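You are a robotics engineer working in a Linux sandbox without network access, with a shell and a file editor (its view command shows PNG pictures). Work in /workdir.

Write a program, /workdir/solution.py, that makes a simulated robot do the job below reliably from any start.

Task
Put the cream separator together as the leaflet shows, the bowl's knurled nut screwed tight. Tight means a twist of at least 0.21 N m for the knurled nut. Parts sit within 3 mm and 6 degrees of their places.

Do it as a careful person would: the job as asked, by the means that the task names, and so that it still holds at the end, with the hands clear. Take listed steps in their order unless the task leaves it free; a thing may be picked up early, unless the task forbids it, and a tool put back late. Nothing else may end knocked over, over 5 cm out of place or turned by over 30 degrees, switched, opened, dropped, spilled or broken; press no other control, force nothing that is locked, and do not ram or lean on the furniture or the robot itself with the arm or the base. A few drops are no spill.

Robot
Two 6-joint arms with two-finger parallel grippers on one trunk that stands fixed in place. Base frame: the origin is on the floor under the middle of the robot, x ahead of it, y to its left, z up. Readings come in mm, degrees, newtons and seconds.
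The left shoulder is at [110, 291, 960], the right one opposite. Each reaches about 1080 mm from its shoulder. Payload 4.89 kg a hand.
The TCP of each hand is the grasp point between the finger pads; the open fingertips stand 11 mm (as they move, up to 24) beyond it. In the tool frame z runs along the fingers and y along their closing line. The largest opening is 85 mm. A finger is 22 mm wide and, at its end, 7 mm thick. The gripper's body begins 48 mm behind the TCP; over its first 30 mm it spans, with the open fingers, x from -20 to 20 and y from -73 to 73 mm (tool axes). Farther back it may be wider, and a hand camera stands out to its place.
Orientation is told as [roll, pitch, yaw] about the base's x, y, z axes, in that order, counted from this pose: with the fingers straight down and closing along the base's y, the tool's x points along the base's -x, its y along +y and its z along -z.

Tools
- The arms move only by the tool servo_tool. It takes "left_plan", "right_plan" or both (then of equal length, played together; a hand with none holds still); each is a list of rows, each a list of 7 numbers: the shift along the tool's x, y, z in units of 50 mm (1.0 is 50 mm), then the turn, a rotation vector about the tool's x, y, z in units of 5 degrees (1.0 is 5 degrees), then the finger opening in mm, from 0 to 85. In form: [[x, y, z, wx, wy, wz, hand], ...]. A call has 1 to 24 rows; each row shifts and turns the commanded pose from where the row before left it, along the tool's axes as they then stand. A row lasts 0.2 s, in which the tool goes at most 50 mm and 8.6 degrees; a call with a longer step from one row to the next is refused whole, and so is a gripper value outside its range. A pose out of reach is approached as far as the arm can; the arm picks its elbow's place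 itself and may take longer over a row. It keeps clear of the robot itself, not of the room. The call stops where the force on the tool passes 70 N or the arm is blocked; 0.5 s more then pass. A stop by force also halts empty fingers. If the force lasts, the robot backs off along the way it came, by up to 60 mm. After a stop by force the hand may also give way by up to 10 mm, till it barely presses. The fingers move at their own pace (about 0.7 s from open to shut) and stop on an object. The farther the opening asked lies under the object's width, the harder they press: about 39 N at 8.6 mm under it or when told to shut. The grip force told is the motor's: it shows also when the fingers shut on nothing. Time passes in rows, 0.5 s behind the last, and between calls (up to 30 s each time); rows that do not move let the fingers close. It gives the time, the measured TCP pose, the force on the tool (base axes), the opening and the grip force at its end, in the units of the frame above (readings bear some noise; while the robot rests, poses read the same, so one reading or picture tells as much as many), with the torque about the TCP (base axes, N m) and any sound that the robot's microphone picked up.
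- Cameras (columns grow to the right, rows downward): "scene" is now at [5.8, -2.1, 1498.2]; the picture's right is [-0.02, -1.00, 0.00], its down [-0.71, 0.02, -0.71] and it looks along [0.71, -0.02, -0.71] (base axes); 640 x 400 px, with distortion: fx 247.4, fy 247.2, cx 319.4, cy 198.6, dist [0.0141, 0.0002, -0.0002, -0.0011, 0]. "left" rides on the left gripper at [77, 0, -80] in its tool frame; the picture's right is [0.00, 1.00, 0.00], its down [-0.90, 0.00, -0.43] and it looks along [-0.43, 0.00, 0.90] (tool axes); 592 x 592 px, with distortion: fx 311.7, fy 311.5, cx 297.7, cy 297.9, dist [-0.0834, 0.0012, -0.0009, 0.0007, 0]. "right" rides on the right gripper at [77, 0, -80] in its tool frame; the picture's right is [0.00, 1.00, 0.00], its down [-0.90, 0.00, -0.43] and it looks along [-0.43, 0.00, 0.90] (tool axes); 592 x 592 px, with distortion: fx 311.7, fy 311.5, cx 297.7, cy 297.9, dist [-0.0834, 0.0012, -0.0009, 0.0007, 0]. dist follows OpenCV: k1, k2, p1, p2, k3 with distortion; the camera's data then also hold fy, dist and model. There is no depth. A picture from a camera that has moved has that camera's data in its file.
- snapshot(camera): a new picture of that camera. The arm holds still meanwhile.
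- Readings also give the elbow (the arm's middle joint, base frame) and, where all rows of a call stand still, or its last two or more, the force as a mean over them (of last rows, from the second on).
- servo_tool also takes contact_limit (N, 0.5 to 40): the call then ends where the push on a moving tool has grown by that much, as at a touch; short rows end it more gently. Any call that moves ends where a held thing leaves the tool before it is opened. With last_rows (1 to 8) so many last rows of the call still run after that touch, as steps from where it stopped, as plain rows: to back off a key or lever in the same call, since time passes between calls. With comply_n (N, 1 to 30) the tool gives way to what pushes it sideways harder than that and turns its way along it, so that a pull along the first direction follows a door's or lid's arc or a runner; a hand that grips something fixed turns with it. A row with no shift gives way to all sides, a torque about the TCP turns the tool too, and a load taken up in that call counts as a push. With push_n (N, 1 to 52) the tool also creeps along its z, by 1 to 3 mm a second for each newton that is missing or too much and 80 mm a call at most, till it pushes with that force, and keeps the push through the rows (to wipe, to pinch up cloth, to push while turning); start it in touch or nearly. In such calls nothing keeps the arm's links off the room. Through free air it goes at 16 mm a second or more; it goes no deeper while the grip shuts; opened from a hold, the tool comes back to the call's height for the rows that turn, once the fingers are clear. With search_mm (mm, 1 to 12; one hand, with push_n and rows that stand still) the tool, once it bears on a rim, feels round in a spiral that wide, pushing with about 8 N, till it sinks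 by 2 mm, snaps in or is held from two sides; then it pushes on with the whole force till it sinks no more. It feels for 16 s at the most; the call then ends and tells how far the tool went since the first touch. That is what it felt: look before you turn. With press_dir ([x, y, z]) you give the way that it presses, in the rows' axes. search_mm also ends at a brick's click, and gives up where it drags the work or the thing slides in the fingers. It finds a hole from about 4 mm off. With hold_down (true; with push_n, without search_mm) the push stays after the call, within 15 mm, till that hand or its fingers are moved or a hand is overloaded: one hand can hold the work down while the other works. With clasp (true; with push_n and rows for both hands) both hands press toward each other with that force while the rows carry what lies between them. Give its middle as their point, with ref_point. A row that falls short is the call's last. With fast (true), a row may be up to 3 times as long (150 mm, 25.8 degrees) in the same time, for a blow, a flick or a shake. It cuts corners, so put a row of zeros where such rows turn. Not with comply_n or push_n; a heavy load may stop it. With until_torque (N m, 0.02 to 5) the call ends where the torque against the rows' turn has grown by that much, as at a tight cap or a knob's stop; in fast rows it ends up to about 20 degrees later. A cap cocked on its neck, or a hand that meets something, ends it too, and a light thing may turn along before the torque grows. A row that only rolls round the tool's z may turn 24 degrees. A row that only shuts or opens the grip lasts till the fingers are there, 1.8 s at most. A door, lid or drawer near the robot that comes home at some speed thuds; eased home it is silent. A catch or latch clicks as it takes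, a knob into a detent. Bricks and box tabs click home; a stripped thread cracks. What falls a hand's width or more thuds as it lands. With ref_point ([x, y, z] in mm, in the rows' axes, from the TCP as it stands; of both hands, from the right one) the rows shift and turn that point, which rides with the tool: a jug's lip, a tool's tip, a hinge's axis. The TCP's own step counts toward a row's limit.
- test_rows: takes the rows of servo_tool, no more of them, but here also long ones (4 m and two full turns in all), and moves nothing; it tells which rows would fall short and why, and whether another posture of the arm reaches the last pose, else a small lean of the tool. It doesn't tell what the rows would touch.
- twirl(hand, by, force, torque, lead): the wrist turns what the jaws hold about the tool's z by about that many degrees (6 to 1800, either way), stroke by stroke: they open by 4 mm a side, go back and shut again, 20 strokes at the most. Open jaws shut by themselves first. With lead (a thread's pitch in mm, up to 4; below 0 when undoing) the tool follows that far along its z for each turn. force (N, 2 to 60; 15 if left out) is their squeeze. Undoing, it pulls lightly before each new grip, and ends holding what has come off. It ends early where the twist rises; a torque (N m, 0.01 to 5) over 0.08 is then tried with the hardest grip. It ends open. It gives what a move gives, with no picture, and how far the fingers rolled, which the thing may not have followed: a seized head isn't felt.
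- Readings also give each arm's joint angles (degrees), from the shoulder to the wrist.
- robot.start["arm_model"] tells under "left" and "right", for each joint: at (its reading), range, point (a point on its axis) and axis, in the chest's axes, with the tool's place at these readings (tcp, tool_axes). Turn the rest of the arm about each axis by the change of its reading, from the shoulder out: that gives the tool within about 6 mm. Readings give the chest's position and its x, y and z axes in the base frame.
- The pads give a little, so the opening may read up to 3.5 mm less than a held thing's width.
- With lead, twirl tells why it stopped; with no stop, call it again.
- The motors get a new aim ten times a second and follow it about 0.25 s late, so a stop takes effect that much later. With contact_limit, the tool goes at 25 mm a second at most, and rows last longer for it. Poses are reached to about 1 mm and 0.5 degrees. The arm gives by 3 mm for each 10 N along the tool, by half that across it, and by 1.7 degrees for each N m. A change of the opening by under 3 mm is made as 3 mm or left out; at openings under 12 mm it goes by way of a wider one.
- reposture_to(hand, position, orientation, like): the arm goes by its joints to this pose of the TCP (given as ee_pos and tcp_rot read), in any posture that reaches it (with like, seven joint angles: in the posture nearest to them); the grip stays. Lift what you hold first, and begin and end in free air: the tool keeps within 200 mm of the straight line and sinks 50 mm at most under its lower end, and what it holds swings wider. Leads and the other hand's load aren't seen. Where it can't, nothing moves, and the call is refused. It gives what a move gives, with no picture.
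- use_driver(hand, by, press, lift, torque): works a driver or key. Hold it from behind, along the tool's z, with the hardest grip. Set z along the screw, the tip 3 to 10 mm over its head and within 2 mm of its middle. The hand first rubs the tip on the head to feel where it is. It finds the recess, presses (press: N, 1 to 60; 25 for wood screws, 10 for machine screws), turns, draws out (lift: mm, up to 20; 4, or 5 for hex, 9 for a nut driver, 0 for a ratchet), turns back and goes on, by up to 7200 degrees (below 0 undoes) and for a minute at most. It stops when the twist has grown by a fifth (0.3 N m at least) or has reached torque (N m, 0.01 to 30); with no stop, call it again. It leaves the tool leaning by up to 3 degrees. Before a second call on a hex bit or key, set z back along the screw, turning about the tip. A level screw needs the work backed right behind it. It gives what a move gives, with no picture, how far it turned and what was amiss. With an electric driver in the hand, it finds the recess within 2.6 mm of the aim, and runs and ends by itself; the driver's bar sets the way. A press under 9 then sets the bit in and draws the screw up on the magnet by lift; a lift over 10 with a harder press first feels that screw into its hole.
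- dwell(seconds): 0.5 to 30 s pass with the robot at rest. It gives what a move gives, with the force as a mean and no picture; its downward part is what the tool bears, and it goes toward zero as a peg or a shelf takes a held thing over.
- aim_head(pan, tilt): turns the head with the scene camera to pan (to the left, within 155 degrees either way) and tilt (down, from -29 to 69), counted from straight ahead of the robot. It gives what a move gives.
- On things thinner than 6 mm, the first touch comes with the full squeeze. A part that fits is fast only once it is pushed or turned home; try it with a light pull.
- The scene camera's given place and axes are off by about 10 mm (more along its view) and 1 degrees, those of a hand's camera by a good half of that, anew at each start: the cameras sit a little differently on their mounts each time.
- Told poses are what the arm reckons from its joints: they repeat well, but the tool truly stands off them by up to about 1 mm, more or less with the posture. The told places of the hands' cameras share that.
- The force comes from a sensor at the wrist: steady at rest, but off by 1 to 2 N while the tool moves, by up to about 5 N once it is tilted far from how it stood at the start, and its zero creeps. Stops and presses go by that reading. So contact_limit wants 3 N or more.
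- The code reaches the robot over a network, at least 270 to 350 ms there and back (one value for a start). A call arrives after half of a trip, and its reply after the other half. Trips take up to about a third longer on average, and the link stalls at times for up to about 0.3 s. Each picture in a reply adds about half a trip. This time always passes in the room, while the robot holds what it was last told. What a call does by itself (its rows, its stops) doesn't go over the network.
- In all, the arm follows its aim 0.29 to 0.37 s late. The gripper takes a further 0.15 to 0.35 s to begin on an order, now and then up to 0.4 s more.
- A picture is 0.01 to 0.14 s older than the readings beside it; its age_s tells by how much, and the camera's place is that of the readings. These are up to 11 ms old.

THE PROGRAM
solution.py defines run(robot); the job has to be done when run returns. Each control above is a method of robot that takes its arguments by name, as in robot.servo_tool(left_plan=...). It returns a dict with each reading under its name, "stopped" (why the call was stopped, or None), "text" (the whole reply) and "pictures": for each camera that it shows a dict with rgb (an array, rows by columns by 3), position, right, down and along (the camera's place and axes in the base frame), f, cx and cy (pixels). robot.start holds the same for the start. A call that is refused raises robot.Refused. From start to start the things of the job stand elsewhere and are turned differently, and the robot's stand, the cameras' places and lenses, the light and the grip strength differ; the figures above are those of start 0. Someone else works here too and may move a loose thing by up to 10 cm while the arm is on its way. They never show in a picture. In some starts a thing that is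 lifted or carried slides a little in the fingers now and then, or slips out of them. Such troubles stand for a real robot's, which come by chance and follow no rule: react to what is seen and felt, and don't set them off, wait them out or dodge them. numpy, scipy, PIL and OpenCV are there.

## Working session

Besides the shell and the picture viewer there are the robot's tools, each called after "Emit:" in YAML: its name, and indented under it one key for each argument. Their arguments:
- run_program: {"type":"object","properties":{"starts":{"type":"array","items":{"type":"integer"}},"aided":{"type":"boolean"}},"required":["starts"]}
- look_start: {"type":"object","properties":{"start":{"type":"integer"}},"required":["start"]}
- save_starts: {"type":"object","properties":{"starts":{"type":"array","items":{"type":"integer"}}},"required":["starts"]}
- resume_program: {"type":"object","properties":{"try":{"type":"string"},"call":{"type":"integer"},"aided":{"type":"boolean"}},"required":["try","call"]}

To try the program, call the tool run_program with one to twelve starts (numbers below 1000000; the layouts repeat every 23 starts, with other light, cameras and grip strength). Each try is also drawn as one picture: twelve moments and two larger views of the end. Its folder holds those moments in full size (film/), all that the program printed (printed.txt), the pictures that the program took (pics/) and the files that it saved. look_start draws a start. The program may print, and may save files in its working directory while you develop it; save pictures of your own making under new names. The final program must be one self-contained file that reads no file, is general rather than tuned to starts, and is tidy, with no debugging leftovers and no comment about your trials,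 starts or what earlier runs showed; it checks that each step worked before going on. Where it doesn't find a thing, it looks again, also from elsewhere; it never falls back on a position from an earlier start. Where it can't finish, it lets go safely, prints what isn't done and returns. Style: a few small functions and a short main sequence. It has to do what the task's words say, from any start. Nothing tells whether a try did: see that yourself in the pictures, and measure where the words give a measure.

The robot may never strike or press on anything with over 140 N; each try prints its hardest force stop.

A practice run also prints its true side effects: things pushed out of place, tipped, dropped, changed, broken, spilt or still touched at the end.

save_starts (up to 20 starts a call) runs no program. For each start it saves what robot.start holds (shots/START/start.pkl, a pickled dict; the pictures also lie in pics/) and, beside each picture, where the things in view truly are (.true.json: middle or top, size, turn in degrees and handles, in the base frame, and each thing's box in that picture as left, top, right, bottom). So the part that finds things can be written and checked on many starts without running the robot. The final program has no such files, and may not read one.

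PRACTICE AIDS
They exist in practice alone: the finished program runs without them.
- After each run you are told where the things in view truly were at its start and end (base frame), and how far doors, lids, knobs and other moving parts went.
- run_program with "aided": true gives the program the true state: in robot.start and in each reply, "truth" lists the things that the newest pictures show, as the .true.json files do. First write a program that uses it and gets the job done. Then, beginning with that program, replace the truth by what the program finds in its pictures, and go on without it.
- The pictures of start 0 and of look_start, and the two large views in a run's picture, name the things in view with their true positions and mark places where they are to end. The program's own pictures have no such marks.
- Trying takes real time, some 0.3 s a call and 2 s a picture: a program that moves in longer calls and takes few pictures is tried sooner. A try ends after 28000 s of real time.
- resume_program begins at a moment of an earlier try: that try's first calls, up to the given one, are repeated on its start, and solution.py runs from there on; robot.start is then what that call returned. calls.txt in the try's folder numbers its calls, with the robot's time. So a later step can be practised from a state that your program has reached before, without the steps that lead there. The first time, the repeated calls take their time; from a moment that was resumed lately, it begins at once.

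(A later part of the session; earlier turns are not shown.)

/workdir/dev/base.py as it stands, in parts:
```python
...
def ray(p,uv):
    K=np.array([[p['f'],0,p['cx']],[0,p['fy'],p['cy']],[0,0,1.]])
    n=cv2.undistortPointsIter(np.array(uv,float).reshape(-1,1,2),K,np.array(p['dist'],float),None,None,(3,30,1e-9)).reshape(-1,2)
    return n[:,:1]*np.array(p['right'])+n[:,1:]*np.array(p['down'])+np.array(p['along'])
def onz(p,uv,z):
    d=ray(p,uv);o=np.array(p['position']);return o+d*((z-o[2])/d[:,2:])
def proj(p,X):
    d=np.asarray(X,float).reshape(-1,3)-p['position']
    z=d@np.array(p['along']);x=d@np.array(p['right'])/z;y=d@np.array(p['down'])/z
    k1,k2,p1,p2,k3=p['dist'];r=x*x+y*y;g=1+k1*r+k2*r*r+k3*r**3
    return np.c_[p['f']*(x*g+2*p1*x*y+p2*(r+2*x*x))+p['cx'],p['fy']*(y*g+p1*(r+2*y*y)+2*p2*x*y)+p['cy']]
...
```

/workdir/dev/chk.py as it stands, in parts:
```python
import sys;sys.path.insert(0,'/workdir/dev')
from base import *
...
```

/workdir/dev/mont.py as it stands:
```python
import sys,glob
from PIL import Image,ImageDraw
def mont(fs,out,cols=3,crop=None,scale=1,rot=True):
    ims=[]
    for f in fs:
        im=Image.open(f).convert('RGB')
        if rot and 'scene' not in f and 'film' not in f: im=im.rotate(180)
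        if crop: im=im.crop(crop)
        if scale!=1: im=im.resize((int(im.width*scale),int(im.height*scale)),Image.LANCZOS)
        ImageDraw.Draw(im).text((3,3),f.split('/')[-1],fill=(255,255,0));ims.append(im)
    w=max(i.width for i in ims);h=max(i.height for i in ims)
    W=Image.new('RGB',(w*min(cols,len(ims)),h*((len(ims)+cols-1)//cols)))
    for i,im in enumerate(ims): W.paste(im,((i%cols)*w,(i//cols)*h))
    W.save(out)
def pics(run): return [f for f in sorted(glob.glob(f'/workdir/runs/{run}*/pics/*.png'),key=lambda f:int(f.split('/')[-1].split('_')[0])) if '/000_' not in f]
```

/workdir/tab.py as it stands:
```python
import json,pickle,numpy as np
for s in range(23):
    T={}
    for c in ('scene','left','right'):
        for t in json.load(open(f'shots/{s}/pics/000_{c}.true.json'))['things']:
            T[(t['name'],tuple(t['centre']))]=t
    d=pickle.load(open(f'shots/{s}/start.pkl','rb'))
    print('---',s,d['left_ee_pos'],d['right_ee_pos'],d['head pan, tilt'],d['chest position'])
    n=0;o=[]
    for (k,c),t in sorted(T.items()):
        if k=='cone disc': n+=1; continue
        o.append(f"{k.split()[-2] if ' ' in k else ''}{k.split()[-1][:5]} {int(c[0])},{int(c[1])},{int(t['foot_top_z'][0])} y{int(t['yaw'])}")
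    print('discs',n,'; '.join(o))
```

View /workdir/pics/m.png

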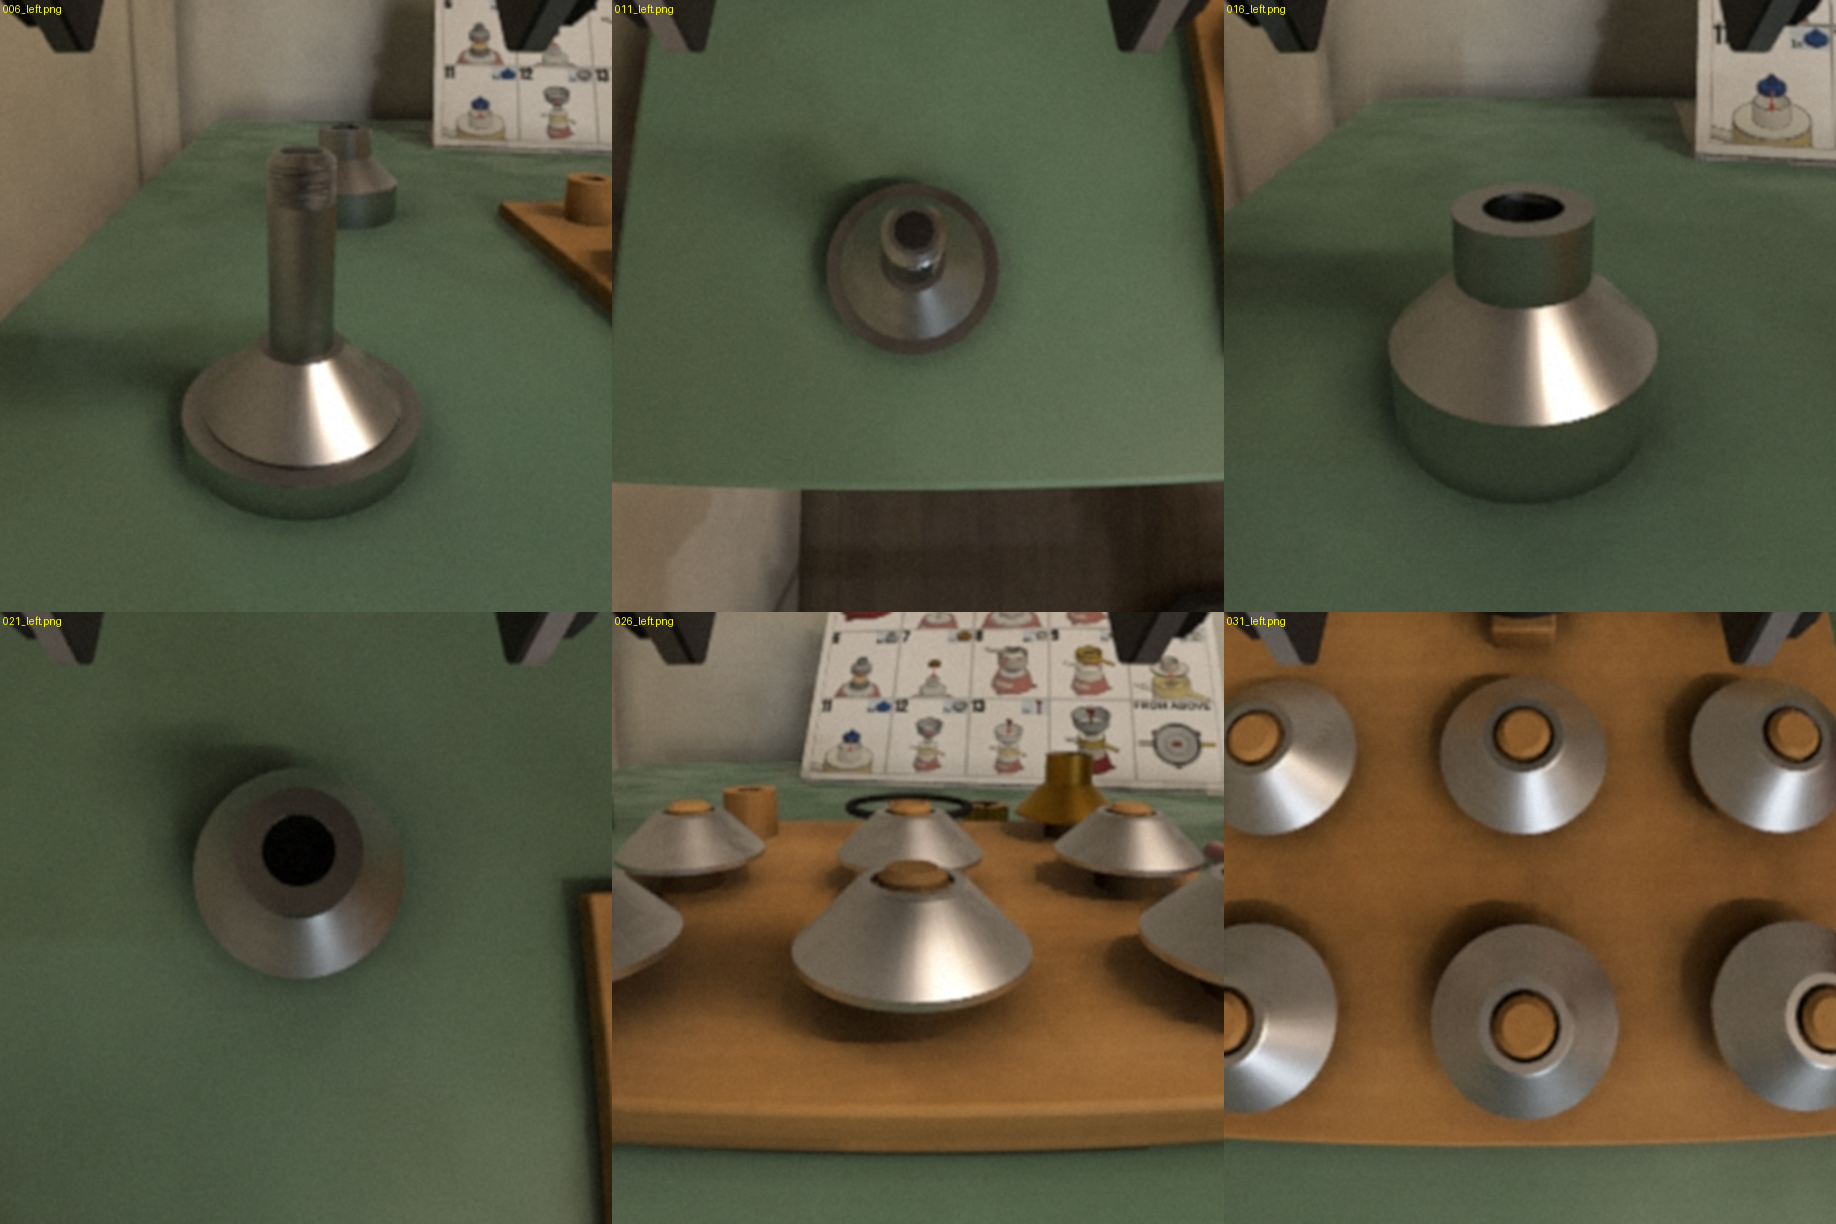

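View /workdir/pics/m2.png

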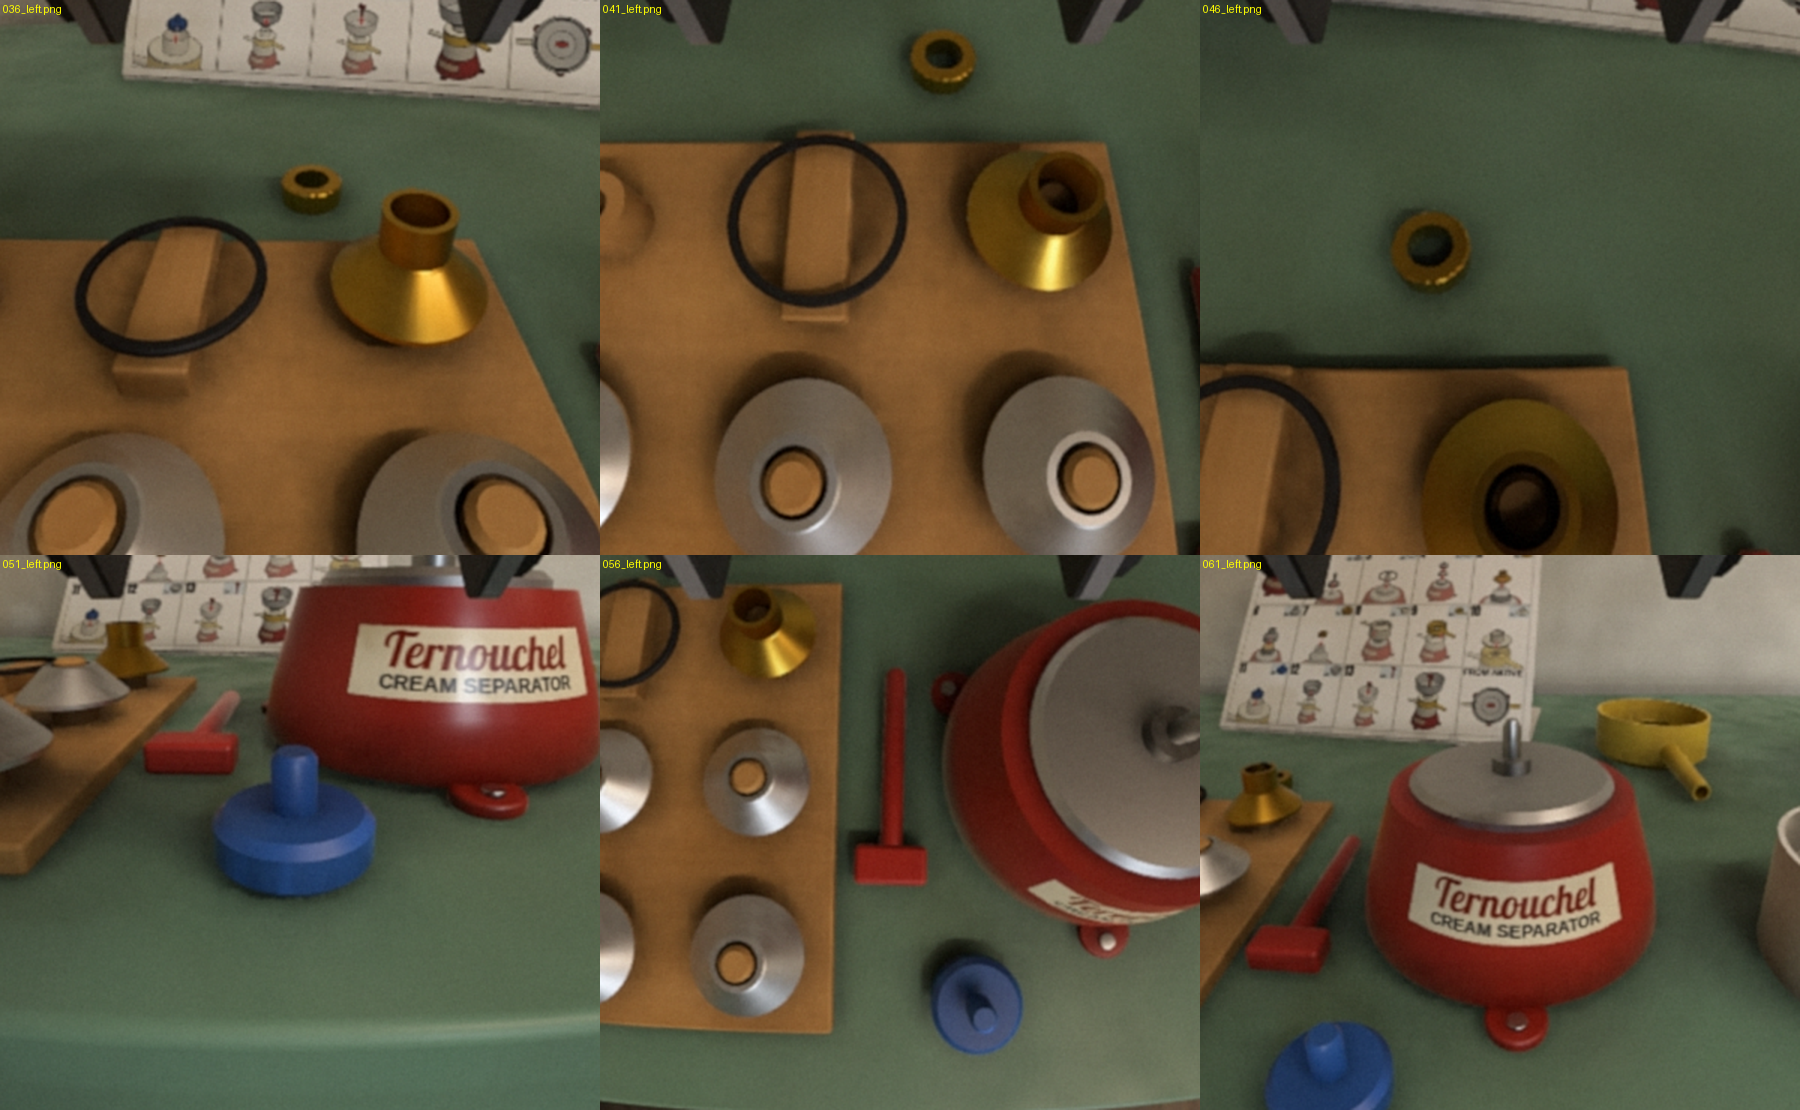

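View /workdir/pics/m3.png

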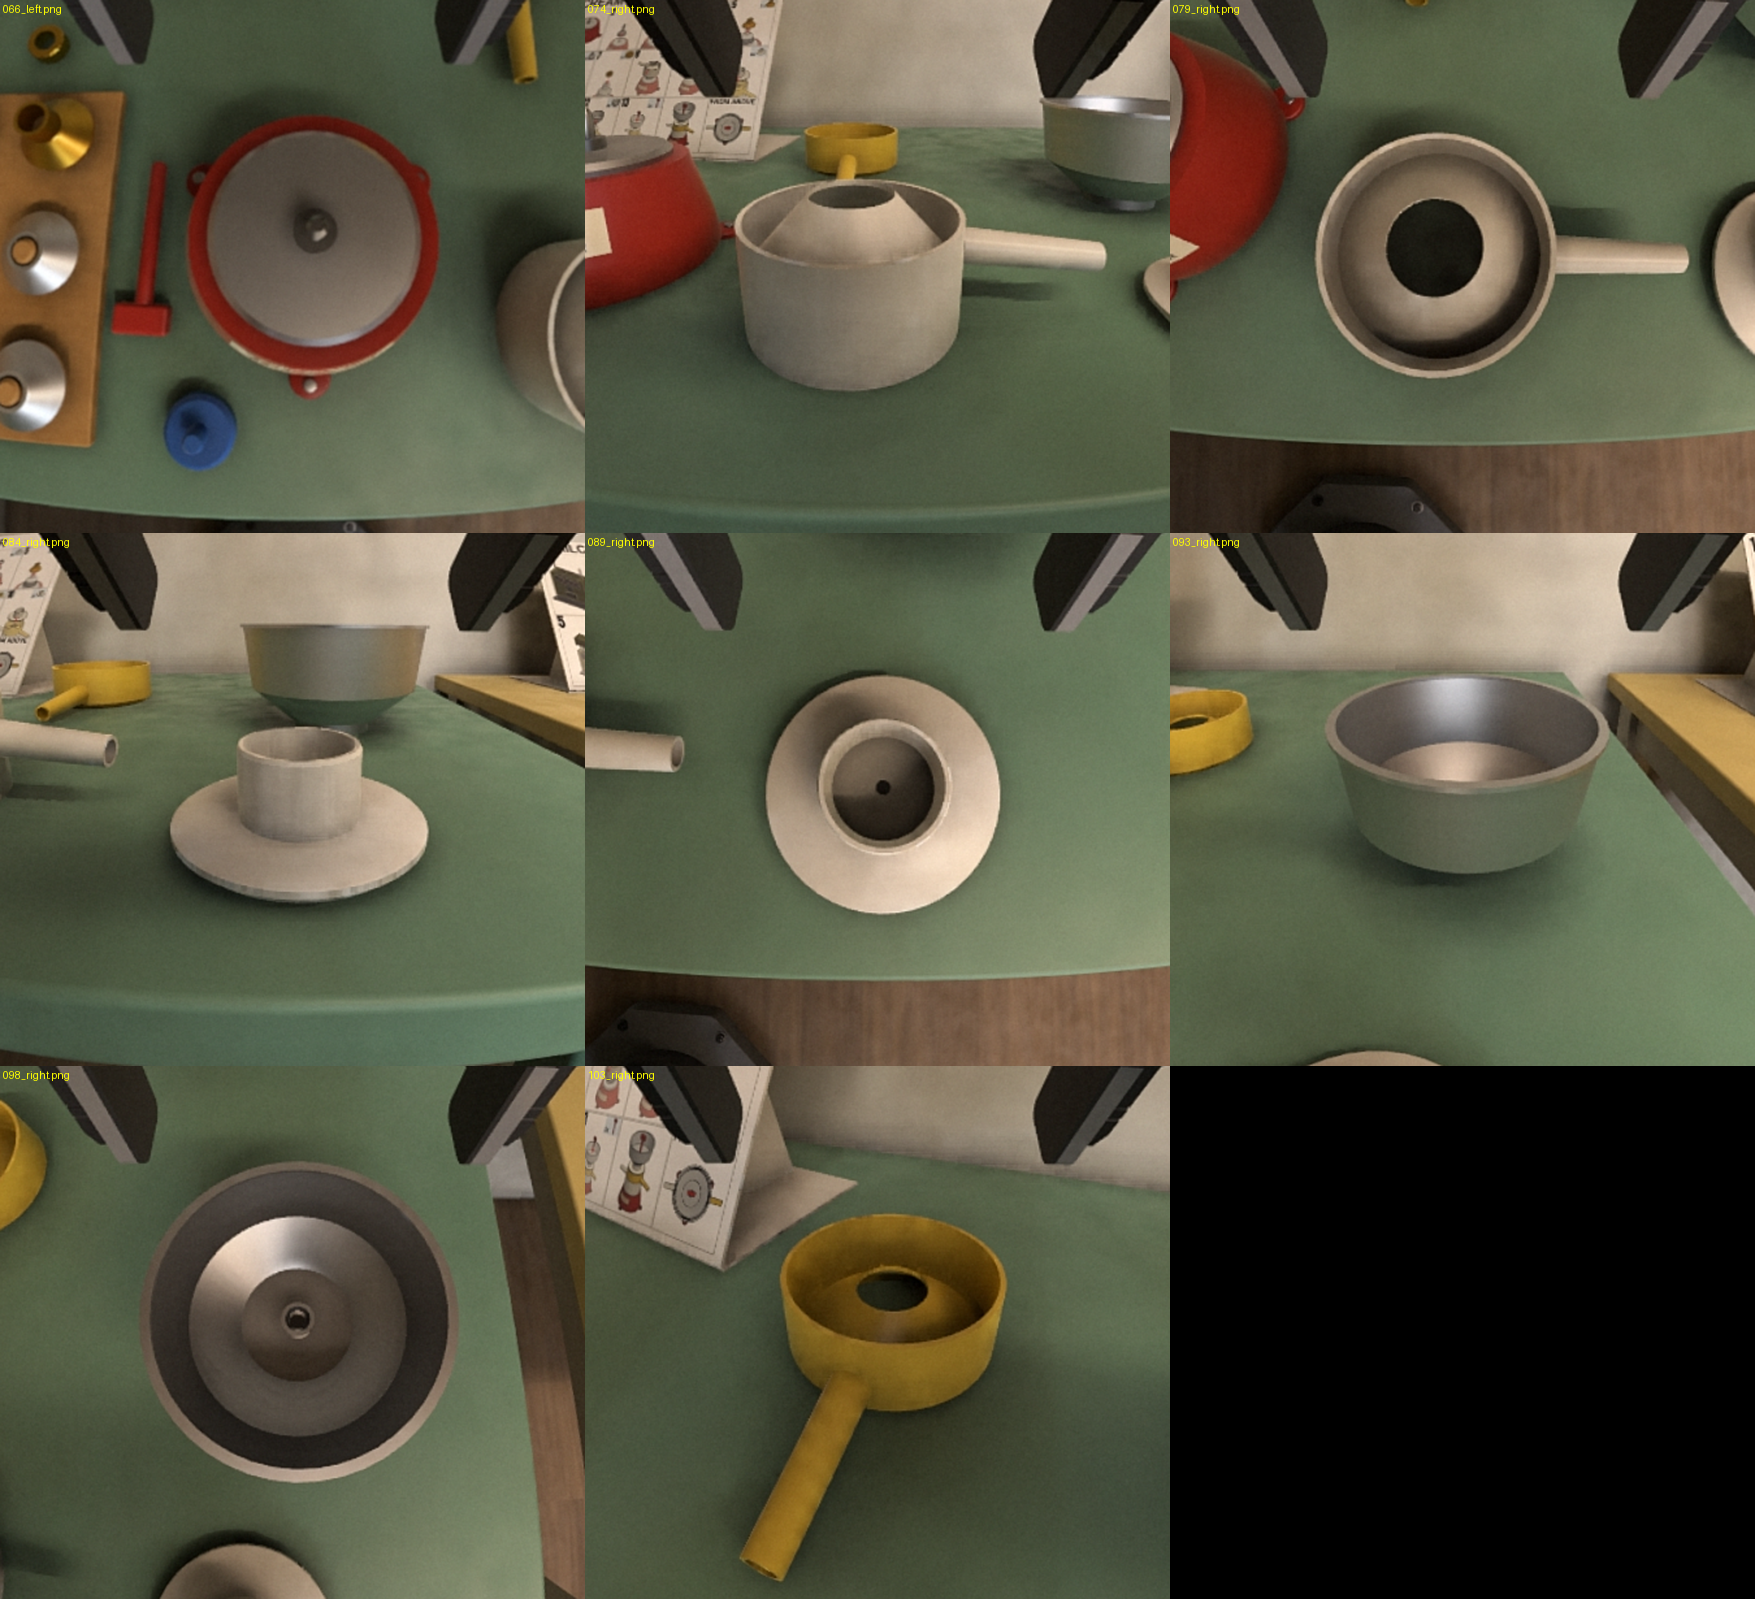

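```bash
cd /workdir
cat > dev/fitlab.py <<'E'
import sys;sys.path.insert(0,'/workdir/dev')
from base import *
import json,glob
from PIL import Image
from scipy.optimize import least_squares
np.set_printoptions(precision=2,suppress=True,linewidth=200)
def load(f):
    p=json.load(open(f[:-4]+'.json'));p={k:(np.array(v,float) if isinstance(v,list) else v) for k,v in p.items()}
    p['rgb']=np.array(Image.open(f).convert('RGB'));p['file']=f;return p
def fix(p,m):
    C=np.c_[p['right'],p['down'],p['along']];q=dict(p)
    q['position']=p['position']+C@m[:3];C=C@Rot.from_rotvec(m[3:6],degrees=True).as_matrix()
    q['right'],q['down'],q['along']=C.T
    if len(m)>6: q['f']=p['f']*(1+m[6]/100);q['fy']=p['fy']*(1+m[6]/100)
    if len(m)>7: q['dist']=p['dist']+[m[7]/100,0,0,0,0]
    return q
def circ(c,r,z,a): return np.c_[c[0]+r*np.cos(a),c[1]+r*np.sin(a),np.full(len(a),z)]
def edges(p,uv,n,w):
    if 'im' not in p: p['im']=cv2.GaussianBlur(p['rgb'].astype(np.float32),(0,0),.7)
    s=np.arange(-w-1,w+1.01,.5);t=np.c_[-n[:,1],n[:,0]]
    pr=0
    for k in(-1.5,0,1.5):
        g=(uv+k*t)[:,None]+s[None,:,None]*n[:,None]
        pr=pr+cv2.remap(p['im'],g[...,0].astype(np.float32),g[...,1].astype(np.float32),cv2.INTER_CUBIC)/3
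    d=np.linalg.norm(pr[:,2:]-pr[:,:-2],axis=2);s=s[1:-1]
    i=d[:,1:-1].argmax(1)+1;j=np.arange(len(i));a,b,c=d[j,i-1],d[j,i],d[j,i+1]
    ok=(b>=a)&(b>=c)&(b>4)
    o=s[i]+.25*(a-c)/np.minimum(a-2*b+c,-1e-6)
    return uv+n*o[:,None],ok,b
def ringpts(p,c,r,z,a):
    uv=proj(p,circ(c,r,z,a));t=proj(p,circ(c,r,z,a+.01))-uv;t/=np.linalg.norm(t,axis=1)[:,None]
    return uv,np.c_[t[:,1],-t[:,0]]
def draw(p,rings,out=None,sc=4,box=None):
    im=cv2.resize(p['rgb'],None,fx=sc,fy=sc,interpolation=cv2.INTER_CUBIC);im=(255*(im/255)**.7).astype(np.uint8);U=[]
    for c,r,z in rings:
        uv=proj(p,circ(c,r,z,np.linspace(0,6.283,60)));U.append(uv)
        for u in uv: cv2.circle(im,tuple(int(v) for v in((u+.5)*sc-.5).round()),1,(0,255,255),-1)
    U=np.vstack(U);a=np.maximum(U.min(0)-12,0).astype(int)*sc;b=np.minimum(U.max(0)+12,592).astype(int)*sc
    return im[a[1]:b[1],a[0]:b[0]][::-1,::-1]
def sheet(ims,out,W=1800):
    x=y=h=0;S=np.zeros((4000,W,3),np.uint8)
    for im in ims:
        im=im[:,:W]
        if x+im.shape[1]>W: x=0;y+=h;h=0
        S[y:y+im.shape[0],x:x+im.shape[1]]=im;x+=im.shape[1];h=max(h,im.shape[0])
    Image.fromarray(S[:y+h]).save(out)
E
cat > dev/ba.py <<'E'
from fitlab import *
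for side in('left','right'):
    fs=[f for r in('004','006') for f in sorted(glob.glob(f'/workdir/runs/{r}*/pics/*_{side}.png'))]
    P=[load(f) for f in fs];sift=cv2.SIFT_create(contrastThreshold=.015);F=[]
    for p in P:
        g=cv2.cvtColor(p['rgb'],cv2.COLOR_RGB2GRAY);g=cv2.resize(g,None,fx=2,fy=2,interpolation=cv2.INTER_CUBIC)
        k,d=sift.detectAndCompute(g,None);F.append((np.array([x.pt for x in k])/2-.375,d))
    M=[]
    def err(m,i,j,a,b):
        p,q=fix(P[i],m),fix(P[j],m);u,v=ray(p,a),ray(q,b);n=np.cross(u,v);bl=q['position']-p['position']
        nn=np.linalg.norm(n,axis=1);s=(np.cross(bl,v)*n).sum(1)/nn**2;t=(np.cross(bl,u)*n).sum(1)/nn**2
        return (n@bl)/nn/np.hypot(s,t)*311,s,t
    for i in range(len(P)):
        for j in range(i):
            if np.linalg.norm(P[i]['position']-P[j]['position'])<30: continue
            mm=[a for a,b in cv2.BFMatcher().knnMatch(F[i][1],F[j][1],k=2) if a.distance<.65*b.distance]
            if len(mm)<3: continue
            a=F[i][0][[x.queryIdx for x in mm]];b=F[j][0][[x.trainIdx for x in mm]]
            e,s,t=err(np.zeros(6),i,j,a,b);ok=(abs(e)<8)&(s>100)&(t>100)&(s<900)&(np.linalg.norm(a-b,axis=1)>5)
            if ok.sum()>2: M.append((i,j,a[ok][:40],b[ok][:40]))
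    print(side,len(M),sum(len(m[2]) for m in M))
    for n in(6,8):
        f=lambda m:np.r_[np.concatenate([err(m,*x)[0] for x in M]),m[:3]/10,m[3:]/2]
        r=least_squares(f,np.zeros(n)+1e-3,loss='soft_l1',f_scale=.3,diff_step=None);print(r.x,np.median(abs(r.fun)),np.median(abs(f(np.zeros(6)))),np.sqrt(np.diag(np.linalg.inv(r.jac.T@r.jac)))*.4)
E
cd dev; time python3 ba.py
```

```text
left 172 5256
[ 0.95 -3.98 -2.5  -0.12  0.31  0.03] 0.20626355567389057 0.5038276680506455 [0.39 0.14 0.07 0.01 0.01 0.  ]
[ 1.49 -3.89 -3.11 -0.14  0.3   0.02  0.15 -0.01] 0.2034475455859931 0.5038276680506455 [0.41 0.14 0.16 0.01 0.01 0.   0.04 0.02]
right 18 294
[ 1.68  4.67  2.63 -0.01  0.   -0.15] 0.15386663908196213 0.4648322083568724 [1.57 1.29 0.32 0.04 0.05 0.03]
[ 1.91  6.16  2.04 -0.05 -0.03 -0.17  0.17 -0.13] 0.1571433815844704 0.4648322083568724 [2.08 1.91 1.65 0.1  0.06 0.03 0.37 0.13]
real	0m20.920s
user	0m28.633s
sys	0m1.191s
```

```bash
cd /workdir/dev; cat >> fitlab.py <<'E'
M0={'left':np.array([.95,-3.98,-2.5,-.12,.31,.03]),'right':np.array([1.68,4.67,2.63,0,0,-.15])}
def get(run,n,M=M0):
    f=glob.glob(f'/workdir/runs/{run}*/pics/{n:03d}_*.png')[0];p=load(f);return fix(p,M[f.split('_')[-1][:-4]])
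def side(p,c,r,z0,z1,sc=6,grid=10):
    d=np.array(c[:2])-p['position'][:2];d/=np.linalg.norm(d);e=np.array([d[1],-d[0]])
    u,z=np.meshgrid(np.arange(-r,r,1/sc),np.arange(z1,z0,-1/sc))
    X=np.stack([c[0]+u*e[0],c[1]+u*e[1],z],-1);uv=proj(p,X).reshape(*u.shape,2).astype(np.float32)
    im=cv2.remap(p['rgb'],uv[...,0],uv[...,1],cv2.INTER_CUBIC);im=(255*(im/255)**.65).astype(np.uint8)
    for x in range(-(r//grid)*grid,r,grid):
        im[::3,int((x+r)*sc)]=(0,255,255);cv2.putText(im,str(x),(int((x+r)*sc),12),0,.4,(255,255,0))
    for zz in range(-(-z0//grid)*grid+grid,z1,grid):
        im[int((z1-zz)*sc),::3]=(0,255,255);cv2.putText(im,str(zz),(0,int((z1-zz)*sc)),0,.4,(255,255,0))
    return im
E
python3 - <<'E'
from fitlab import *
sheet([side(get('006',6),(655,524),42,725,830),side(get('006',16),(871,494),42,720,810),side(get('006',26),(655,268),35,745,790,8),side(get('006',36),(825,183),35,745,810,8),side(get('006',51),(630,70),30,728,780,8),side(get('006',61),(762,12),100,720,890,3)],'../pics/m.png',1700)
E
```

```text
(no output)
```

View /workdir/pics/m.png

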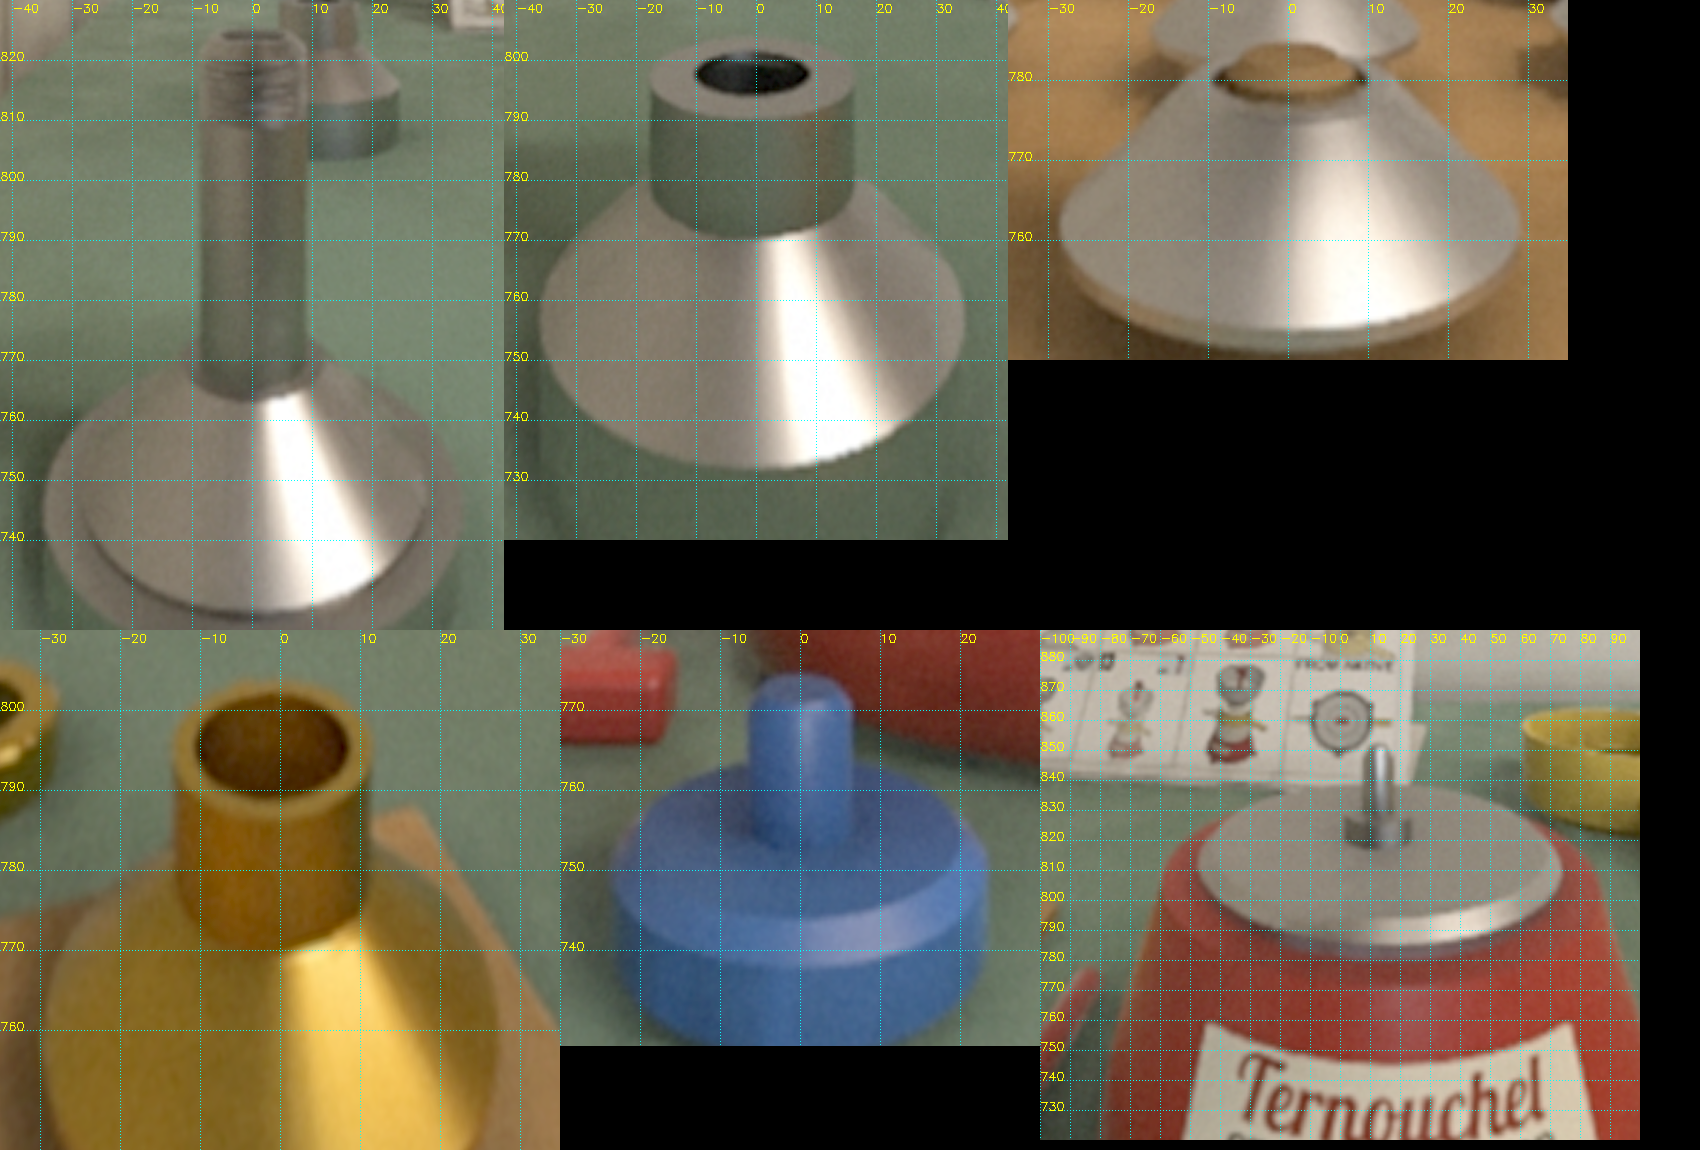

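```bash
cd /workdir/dev; cat >> fitlab.py <<'E'
def visible(prof,c,X,cam):
    prof=np.array(prof,float);lo=prof[:,1].min()
    m=np.zeros((int((prof[:,1].max()-lo)*4)+2,int(prof[:,0].max()*4)+2),np.uint8)
    cv2.fillPoly(m,[np.round((prof-[0,lo])*4).astype(np.int32)],1)
    d=cam-X;d/=np.linalg.norm(d,axis=1)[:,None];Q=X[:,None]+d[:,None]*np.arange(1.5,200,.7)[None,:,None]
    r=(np.hypot(Q[...,0]-c[0],Q[...,1]-c[1])*4).round().astype(int);z=((Q[...,2]-c[2]-lo)*4).round().astype(int)
    ins=(r<m.shape[1])&(z>=0)&(z<m.shape[0])
    return ~(ins&(m[np.clip(z,0,m.shape[0]-1),np.clip(r,0,m.shape[1]-1)]>0)).any(1)
def fitprof(name,views,c,prof,idx,ws=(4,3,2,1.5,1.5),sc=3):
    prof=np.array(prof,float);c=np.array(c,float);A=np.linspace(0,2*np.pi,90,endpoint=False);p0=prof[idx].copy()
    for w in ws:
        D=[]
        for p in views:
            for k,i in enumerate(idx):
                r,z=prof[i];uv,n=ringpts(p,c,r,z+c[2],A);e,ok,b=edges(p,uv,n,w)
                ok&=visible(prof,c,circ(c,r,z+c[2],A),p['position'])&(uv>5).all(1)&(uv<587).all(1)
                if ok.sum()>3: D.append((p,k,A[ok],e[ok],n[ok],np.minimum(b[ok]/15,1)))
        def f(x): return np.concatenate([((proj(p,circ(x,x[2+2*k],x[3+2*k]+c[2],a))-e)*n).sum(1)*b for p,k,a,e,n,b in D]+[(x[2:]-p0.ravel())*.15])
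        s=least_squares(f,np.r_[c[:2],prof[idx].ravel()],loss='cauchy',f_scale=.4);c[:2]=s.x[:2];prof[idx]=s.x[2:].reshape(-1,2)
    print(name,c,'res',np.median(abs(s.fun)).round(2),[tuple(v) for v in prof[idx].round(1).tolist()])
    return [draw(p,[(c,r,z+c[2]) for r,z in prof[idx]],sc=sc) for p in views]
E
python3 - <<'E'
from fitlab import *
G=lambda *n:[get('006',i) for i in n]
I=[]
I+=fitprof('base',G(6,11),(655,524,740),[(0,0),(34,0),(34,11),(27.5,11),(27.5,13),(11,29),(8.7,29),(8.7,80),(5.5,83),(0,83)],[1,2,4,5,8])
I+=fitprof('hood',G(16,21),(871,494,740),[(0,0),(34,0),(34,22),(17,38),(17,57),(9.4,57),(9.4,30),(0,30)],[1,2,3,4,5])
I+=fitprof('disc',G(26,31),(655,268,762),[(0,0),(28,0),(28,2),(13,17.5),(9.6,17.5),(9.6,10),(0,10)],[2,3,4])
I+=fitprof('top',G(36,41,46),(825,183,762),[(0,0),(28,0),(28,2),(12,17),(12,33),(9.5,33),(9.5,10),(0,10)],[2,3,4,5])
I+=fitprof('float',G(51,56,66),(630,70,740),[(0,0),(23,0),(23,12),(20,15.5),(6.3,16),(6.3,30),(5,32),(0,32)],[1,2,3,6])
p=get('006',46);c=onz(p,[(591-(100+230/1.5),591-(190+245/1.5))],752)[0];print(c)
I+=fitprof('nut',G(36,41,46),(c[0],c[1],740),[(8,0),(15,0),(15,12),(8,12)],[1,2,3])
p=get('006',66);c=onz(p,[(591-(70+314/1.3),591-(170+238/1.3))],820)[0];print(c)
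sheet(I,'../pics/m.png',1800)
def tri(ps,uvs):
    A=np.zeros((3,3));b=np.zeros(3)
    for p,uv in zip(ps,uvs):
        d=ray(p,[uv])[0];d/=np.linalg.norm(d);Mx=np.eye(3)-np.outer(d,d);A+=Mx;b+=Mx@p['position']
    return np.linalg.solve(A,b)
print(tri(G(66,61),[(591-(70+319/1.3),591-(170+232/1.3)),(591-(100+312/1.5),591-(190+(720-555)/1.5))]))
E
```

```text
base [656.55 523.97 740.  ] res 0.12 [(34.2, 0.4), (34.0, 10.2), (28.2, 11.7), (11.8, 29.6), (5.2, 83.8)]
hood [872.1  494.63 740.  ] res 0.13 [(34.1, 0.2), (34.1, 22.6), (17.0, 40.0), (17.1, 57.6), (9.4, 57.6)]
disc [656.47 267.73 762.  ] res 0.11 [(28.1, 2.0), (13.7, 16.9), (9.6, 17.8)]
top [826.55 183.58 762.  ] res 0.18 [(28.1, 1.7), (12.5, 17.5), (12.5, 33.0), (9.7, 33.1)]
float [630.76  69.99 740.  ] res 0.31 [(22.0, -0.7), (22.9, 11.9), (20.8, 16.2), (5.4, 32.4)]
[912.48 215.66 752.  ]
nut [912.32 215.92 740.  ] res 0.17 [(15.7, 0.7), (15.8, 11.5), (9.0, 12.8)]
[748.51  -0.3  820.  ]
[748.35  -0.48 854.75]
```

View /workdir/pics/m.png

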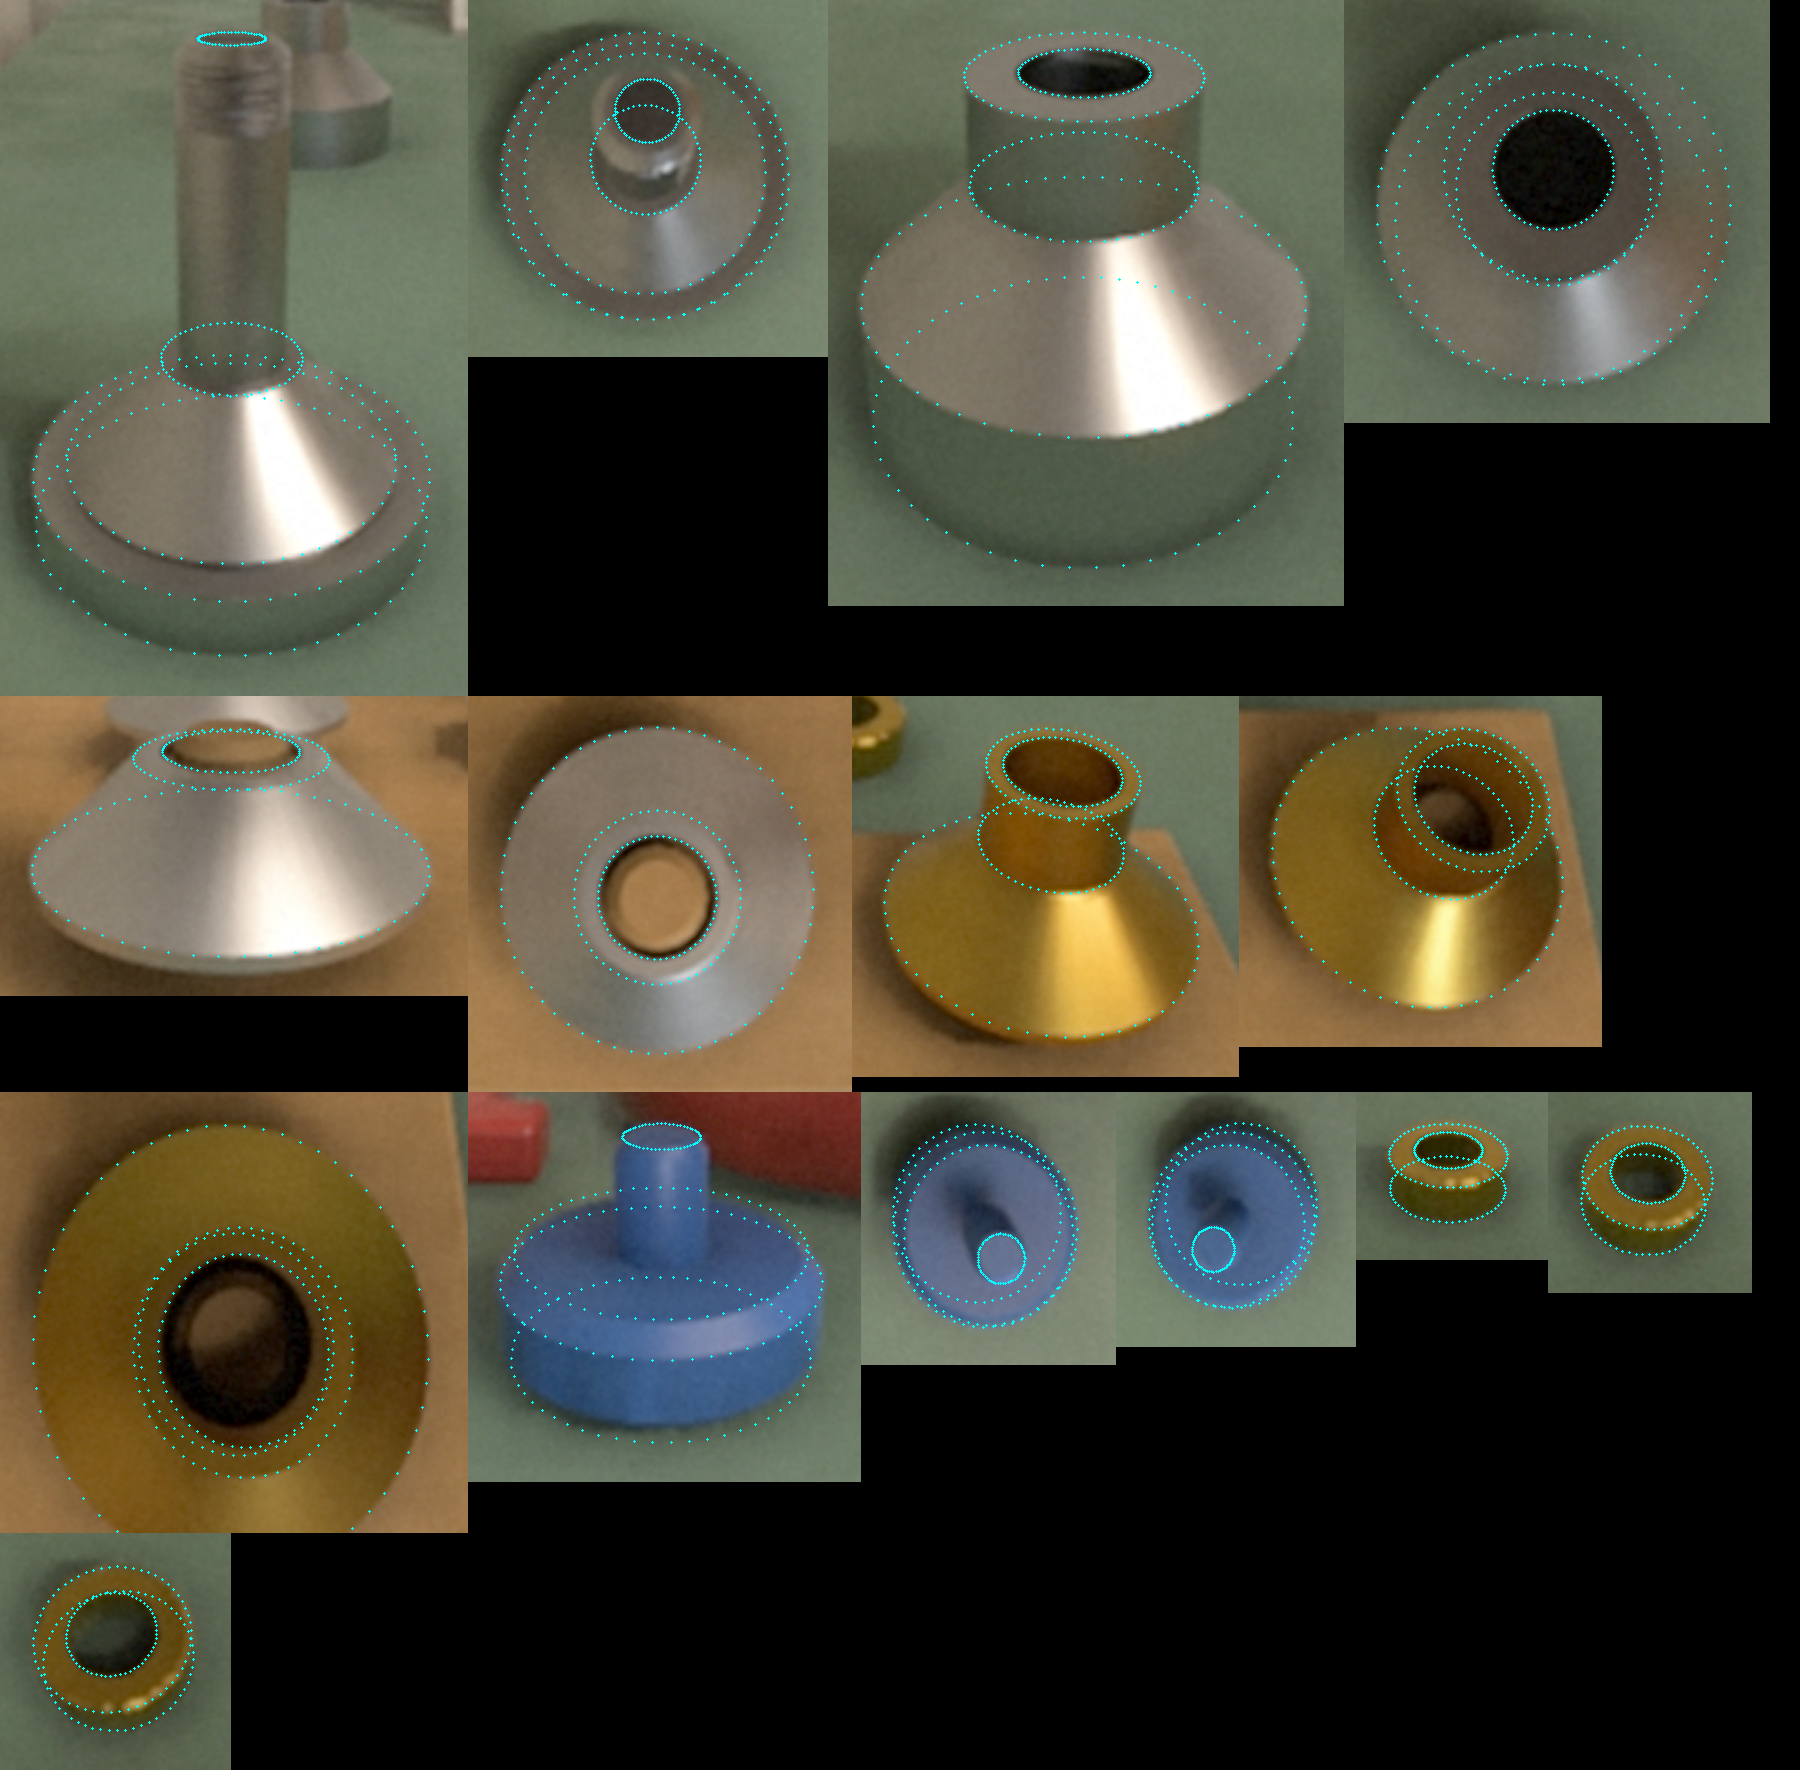

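```bash
cd /workdir/dev; python3 - <<'E'
from fitlab import *
G=lambda *n:[get('006',i) for i in n]
sheet([side(get('006',74),(687,-192),70,730,830,3),side(get('006',84),(668,-433),70,720,800,3),side(get('006',84),(882,-469),100,730,850,3),side(get('006',74),(1015,-172),70,730,800,3),side(get('006',51),(748.4,-.4),100,730,860,3),side(get('006',103),(1015,-172),70,720,830,3)],'../pics/m.png',1500)
I=[]
I+=fitprof('housing',G(56,61,66),(748.4,-.4,740),[(0,0),(88,0),(88,20),(70,74),(60,74),(60,78),(57,81),(11,81),(11,88),(5,88),(5,115),(0,115)],[3,5,6,8],ws=(6,4,3,2,1.5,1.5),sc=1)
I+=fitprof('seal',G(36,41),(826,268,764),[(30,2),(32,0),(34,2),(32,4)],[0,2],sc=1)
E
```

```text
housing [751.62  -0.02 740.  ] res 0.16 [(66.9, 77.2), (56.1, 81.1), (56.1, 81.1), (11.2, 85.9)]
seal [826.79 269.17 764.  ] res 0.23 [(30.1, 0.3), (34.4, 0.4)]
```

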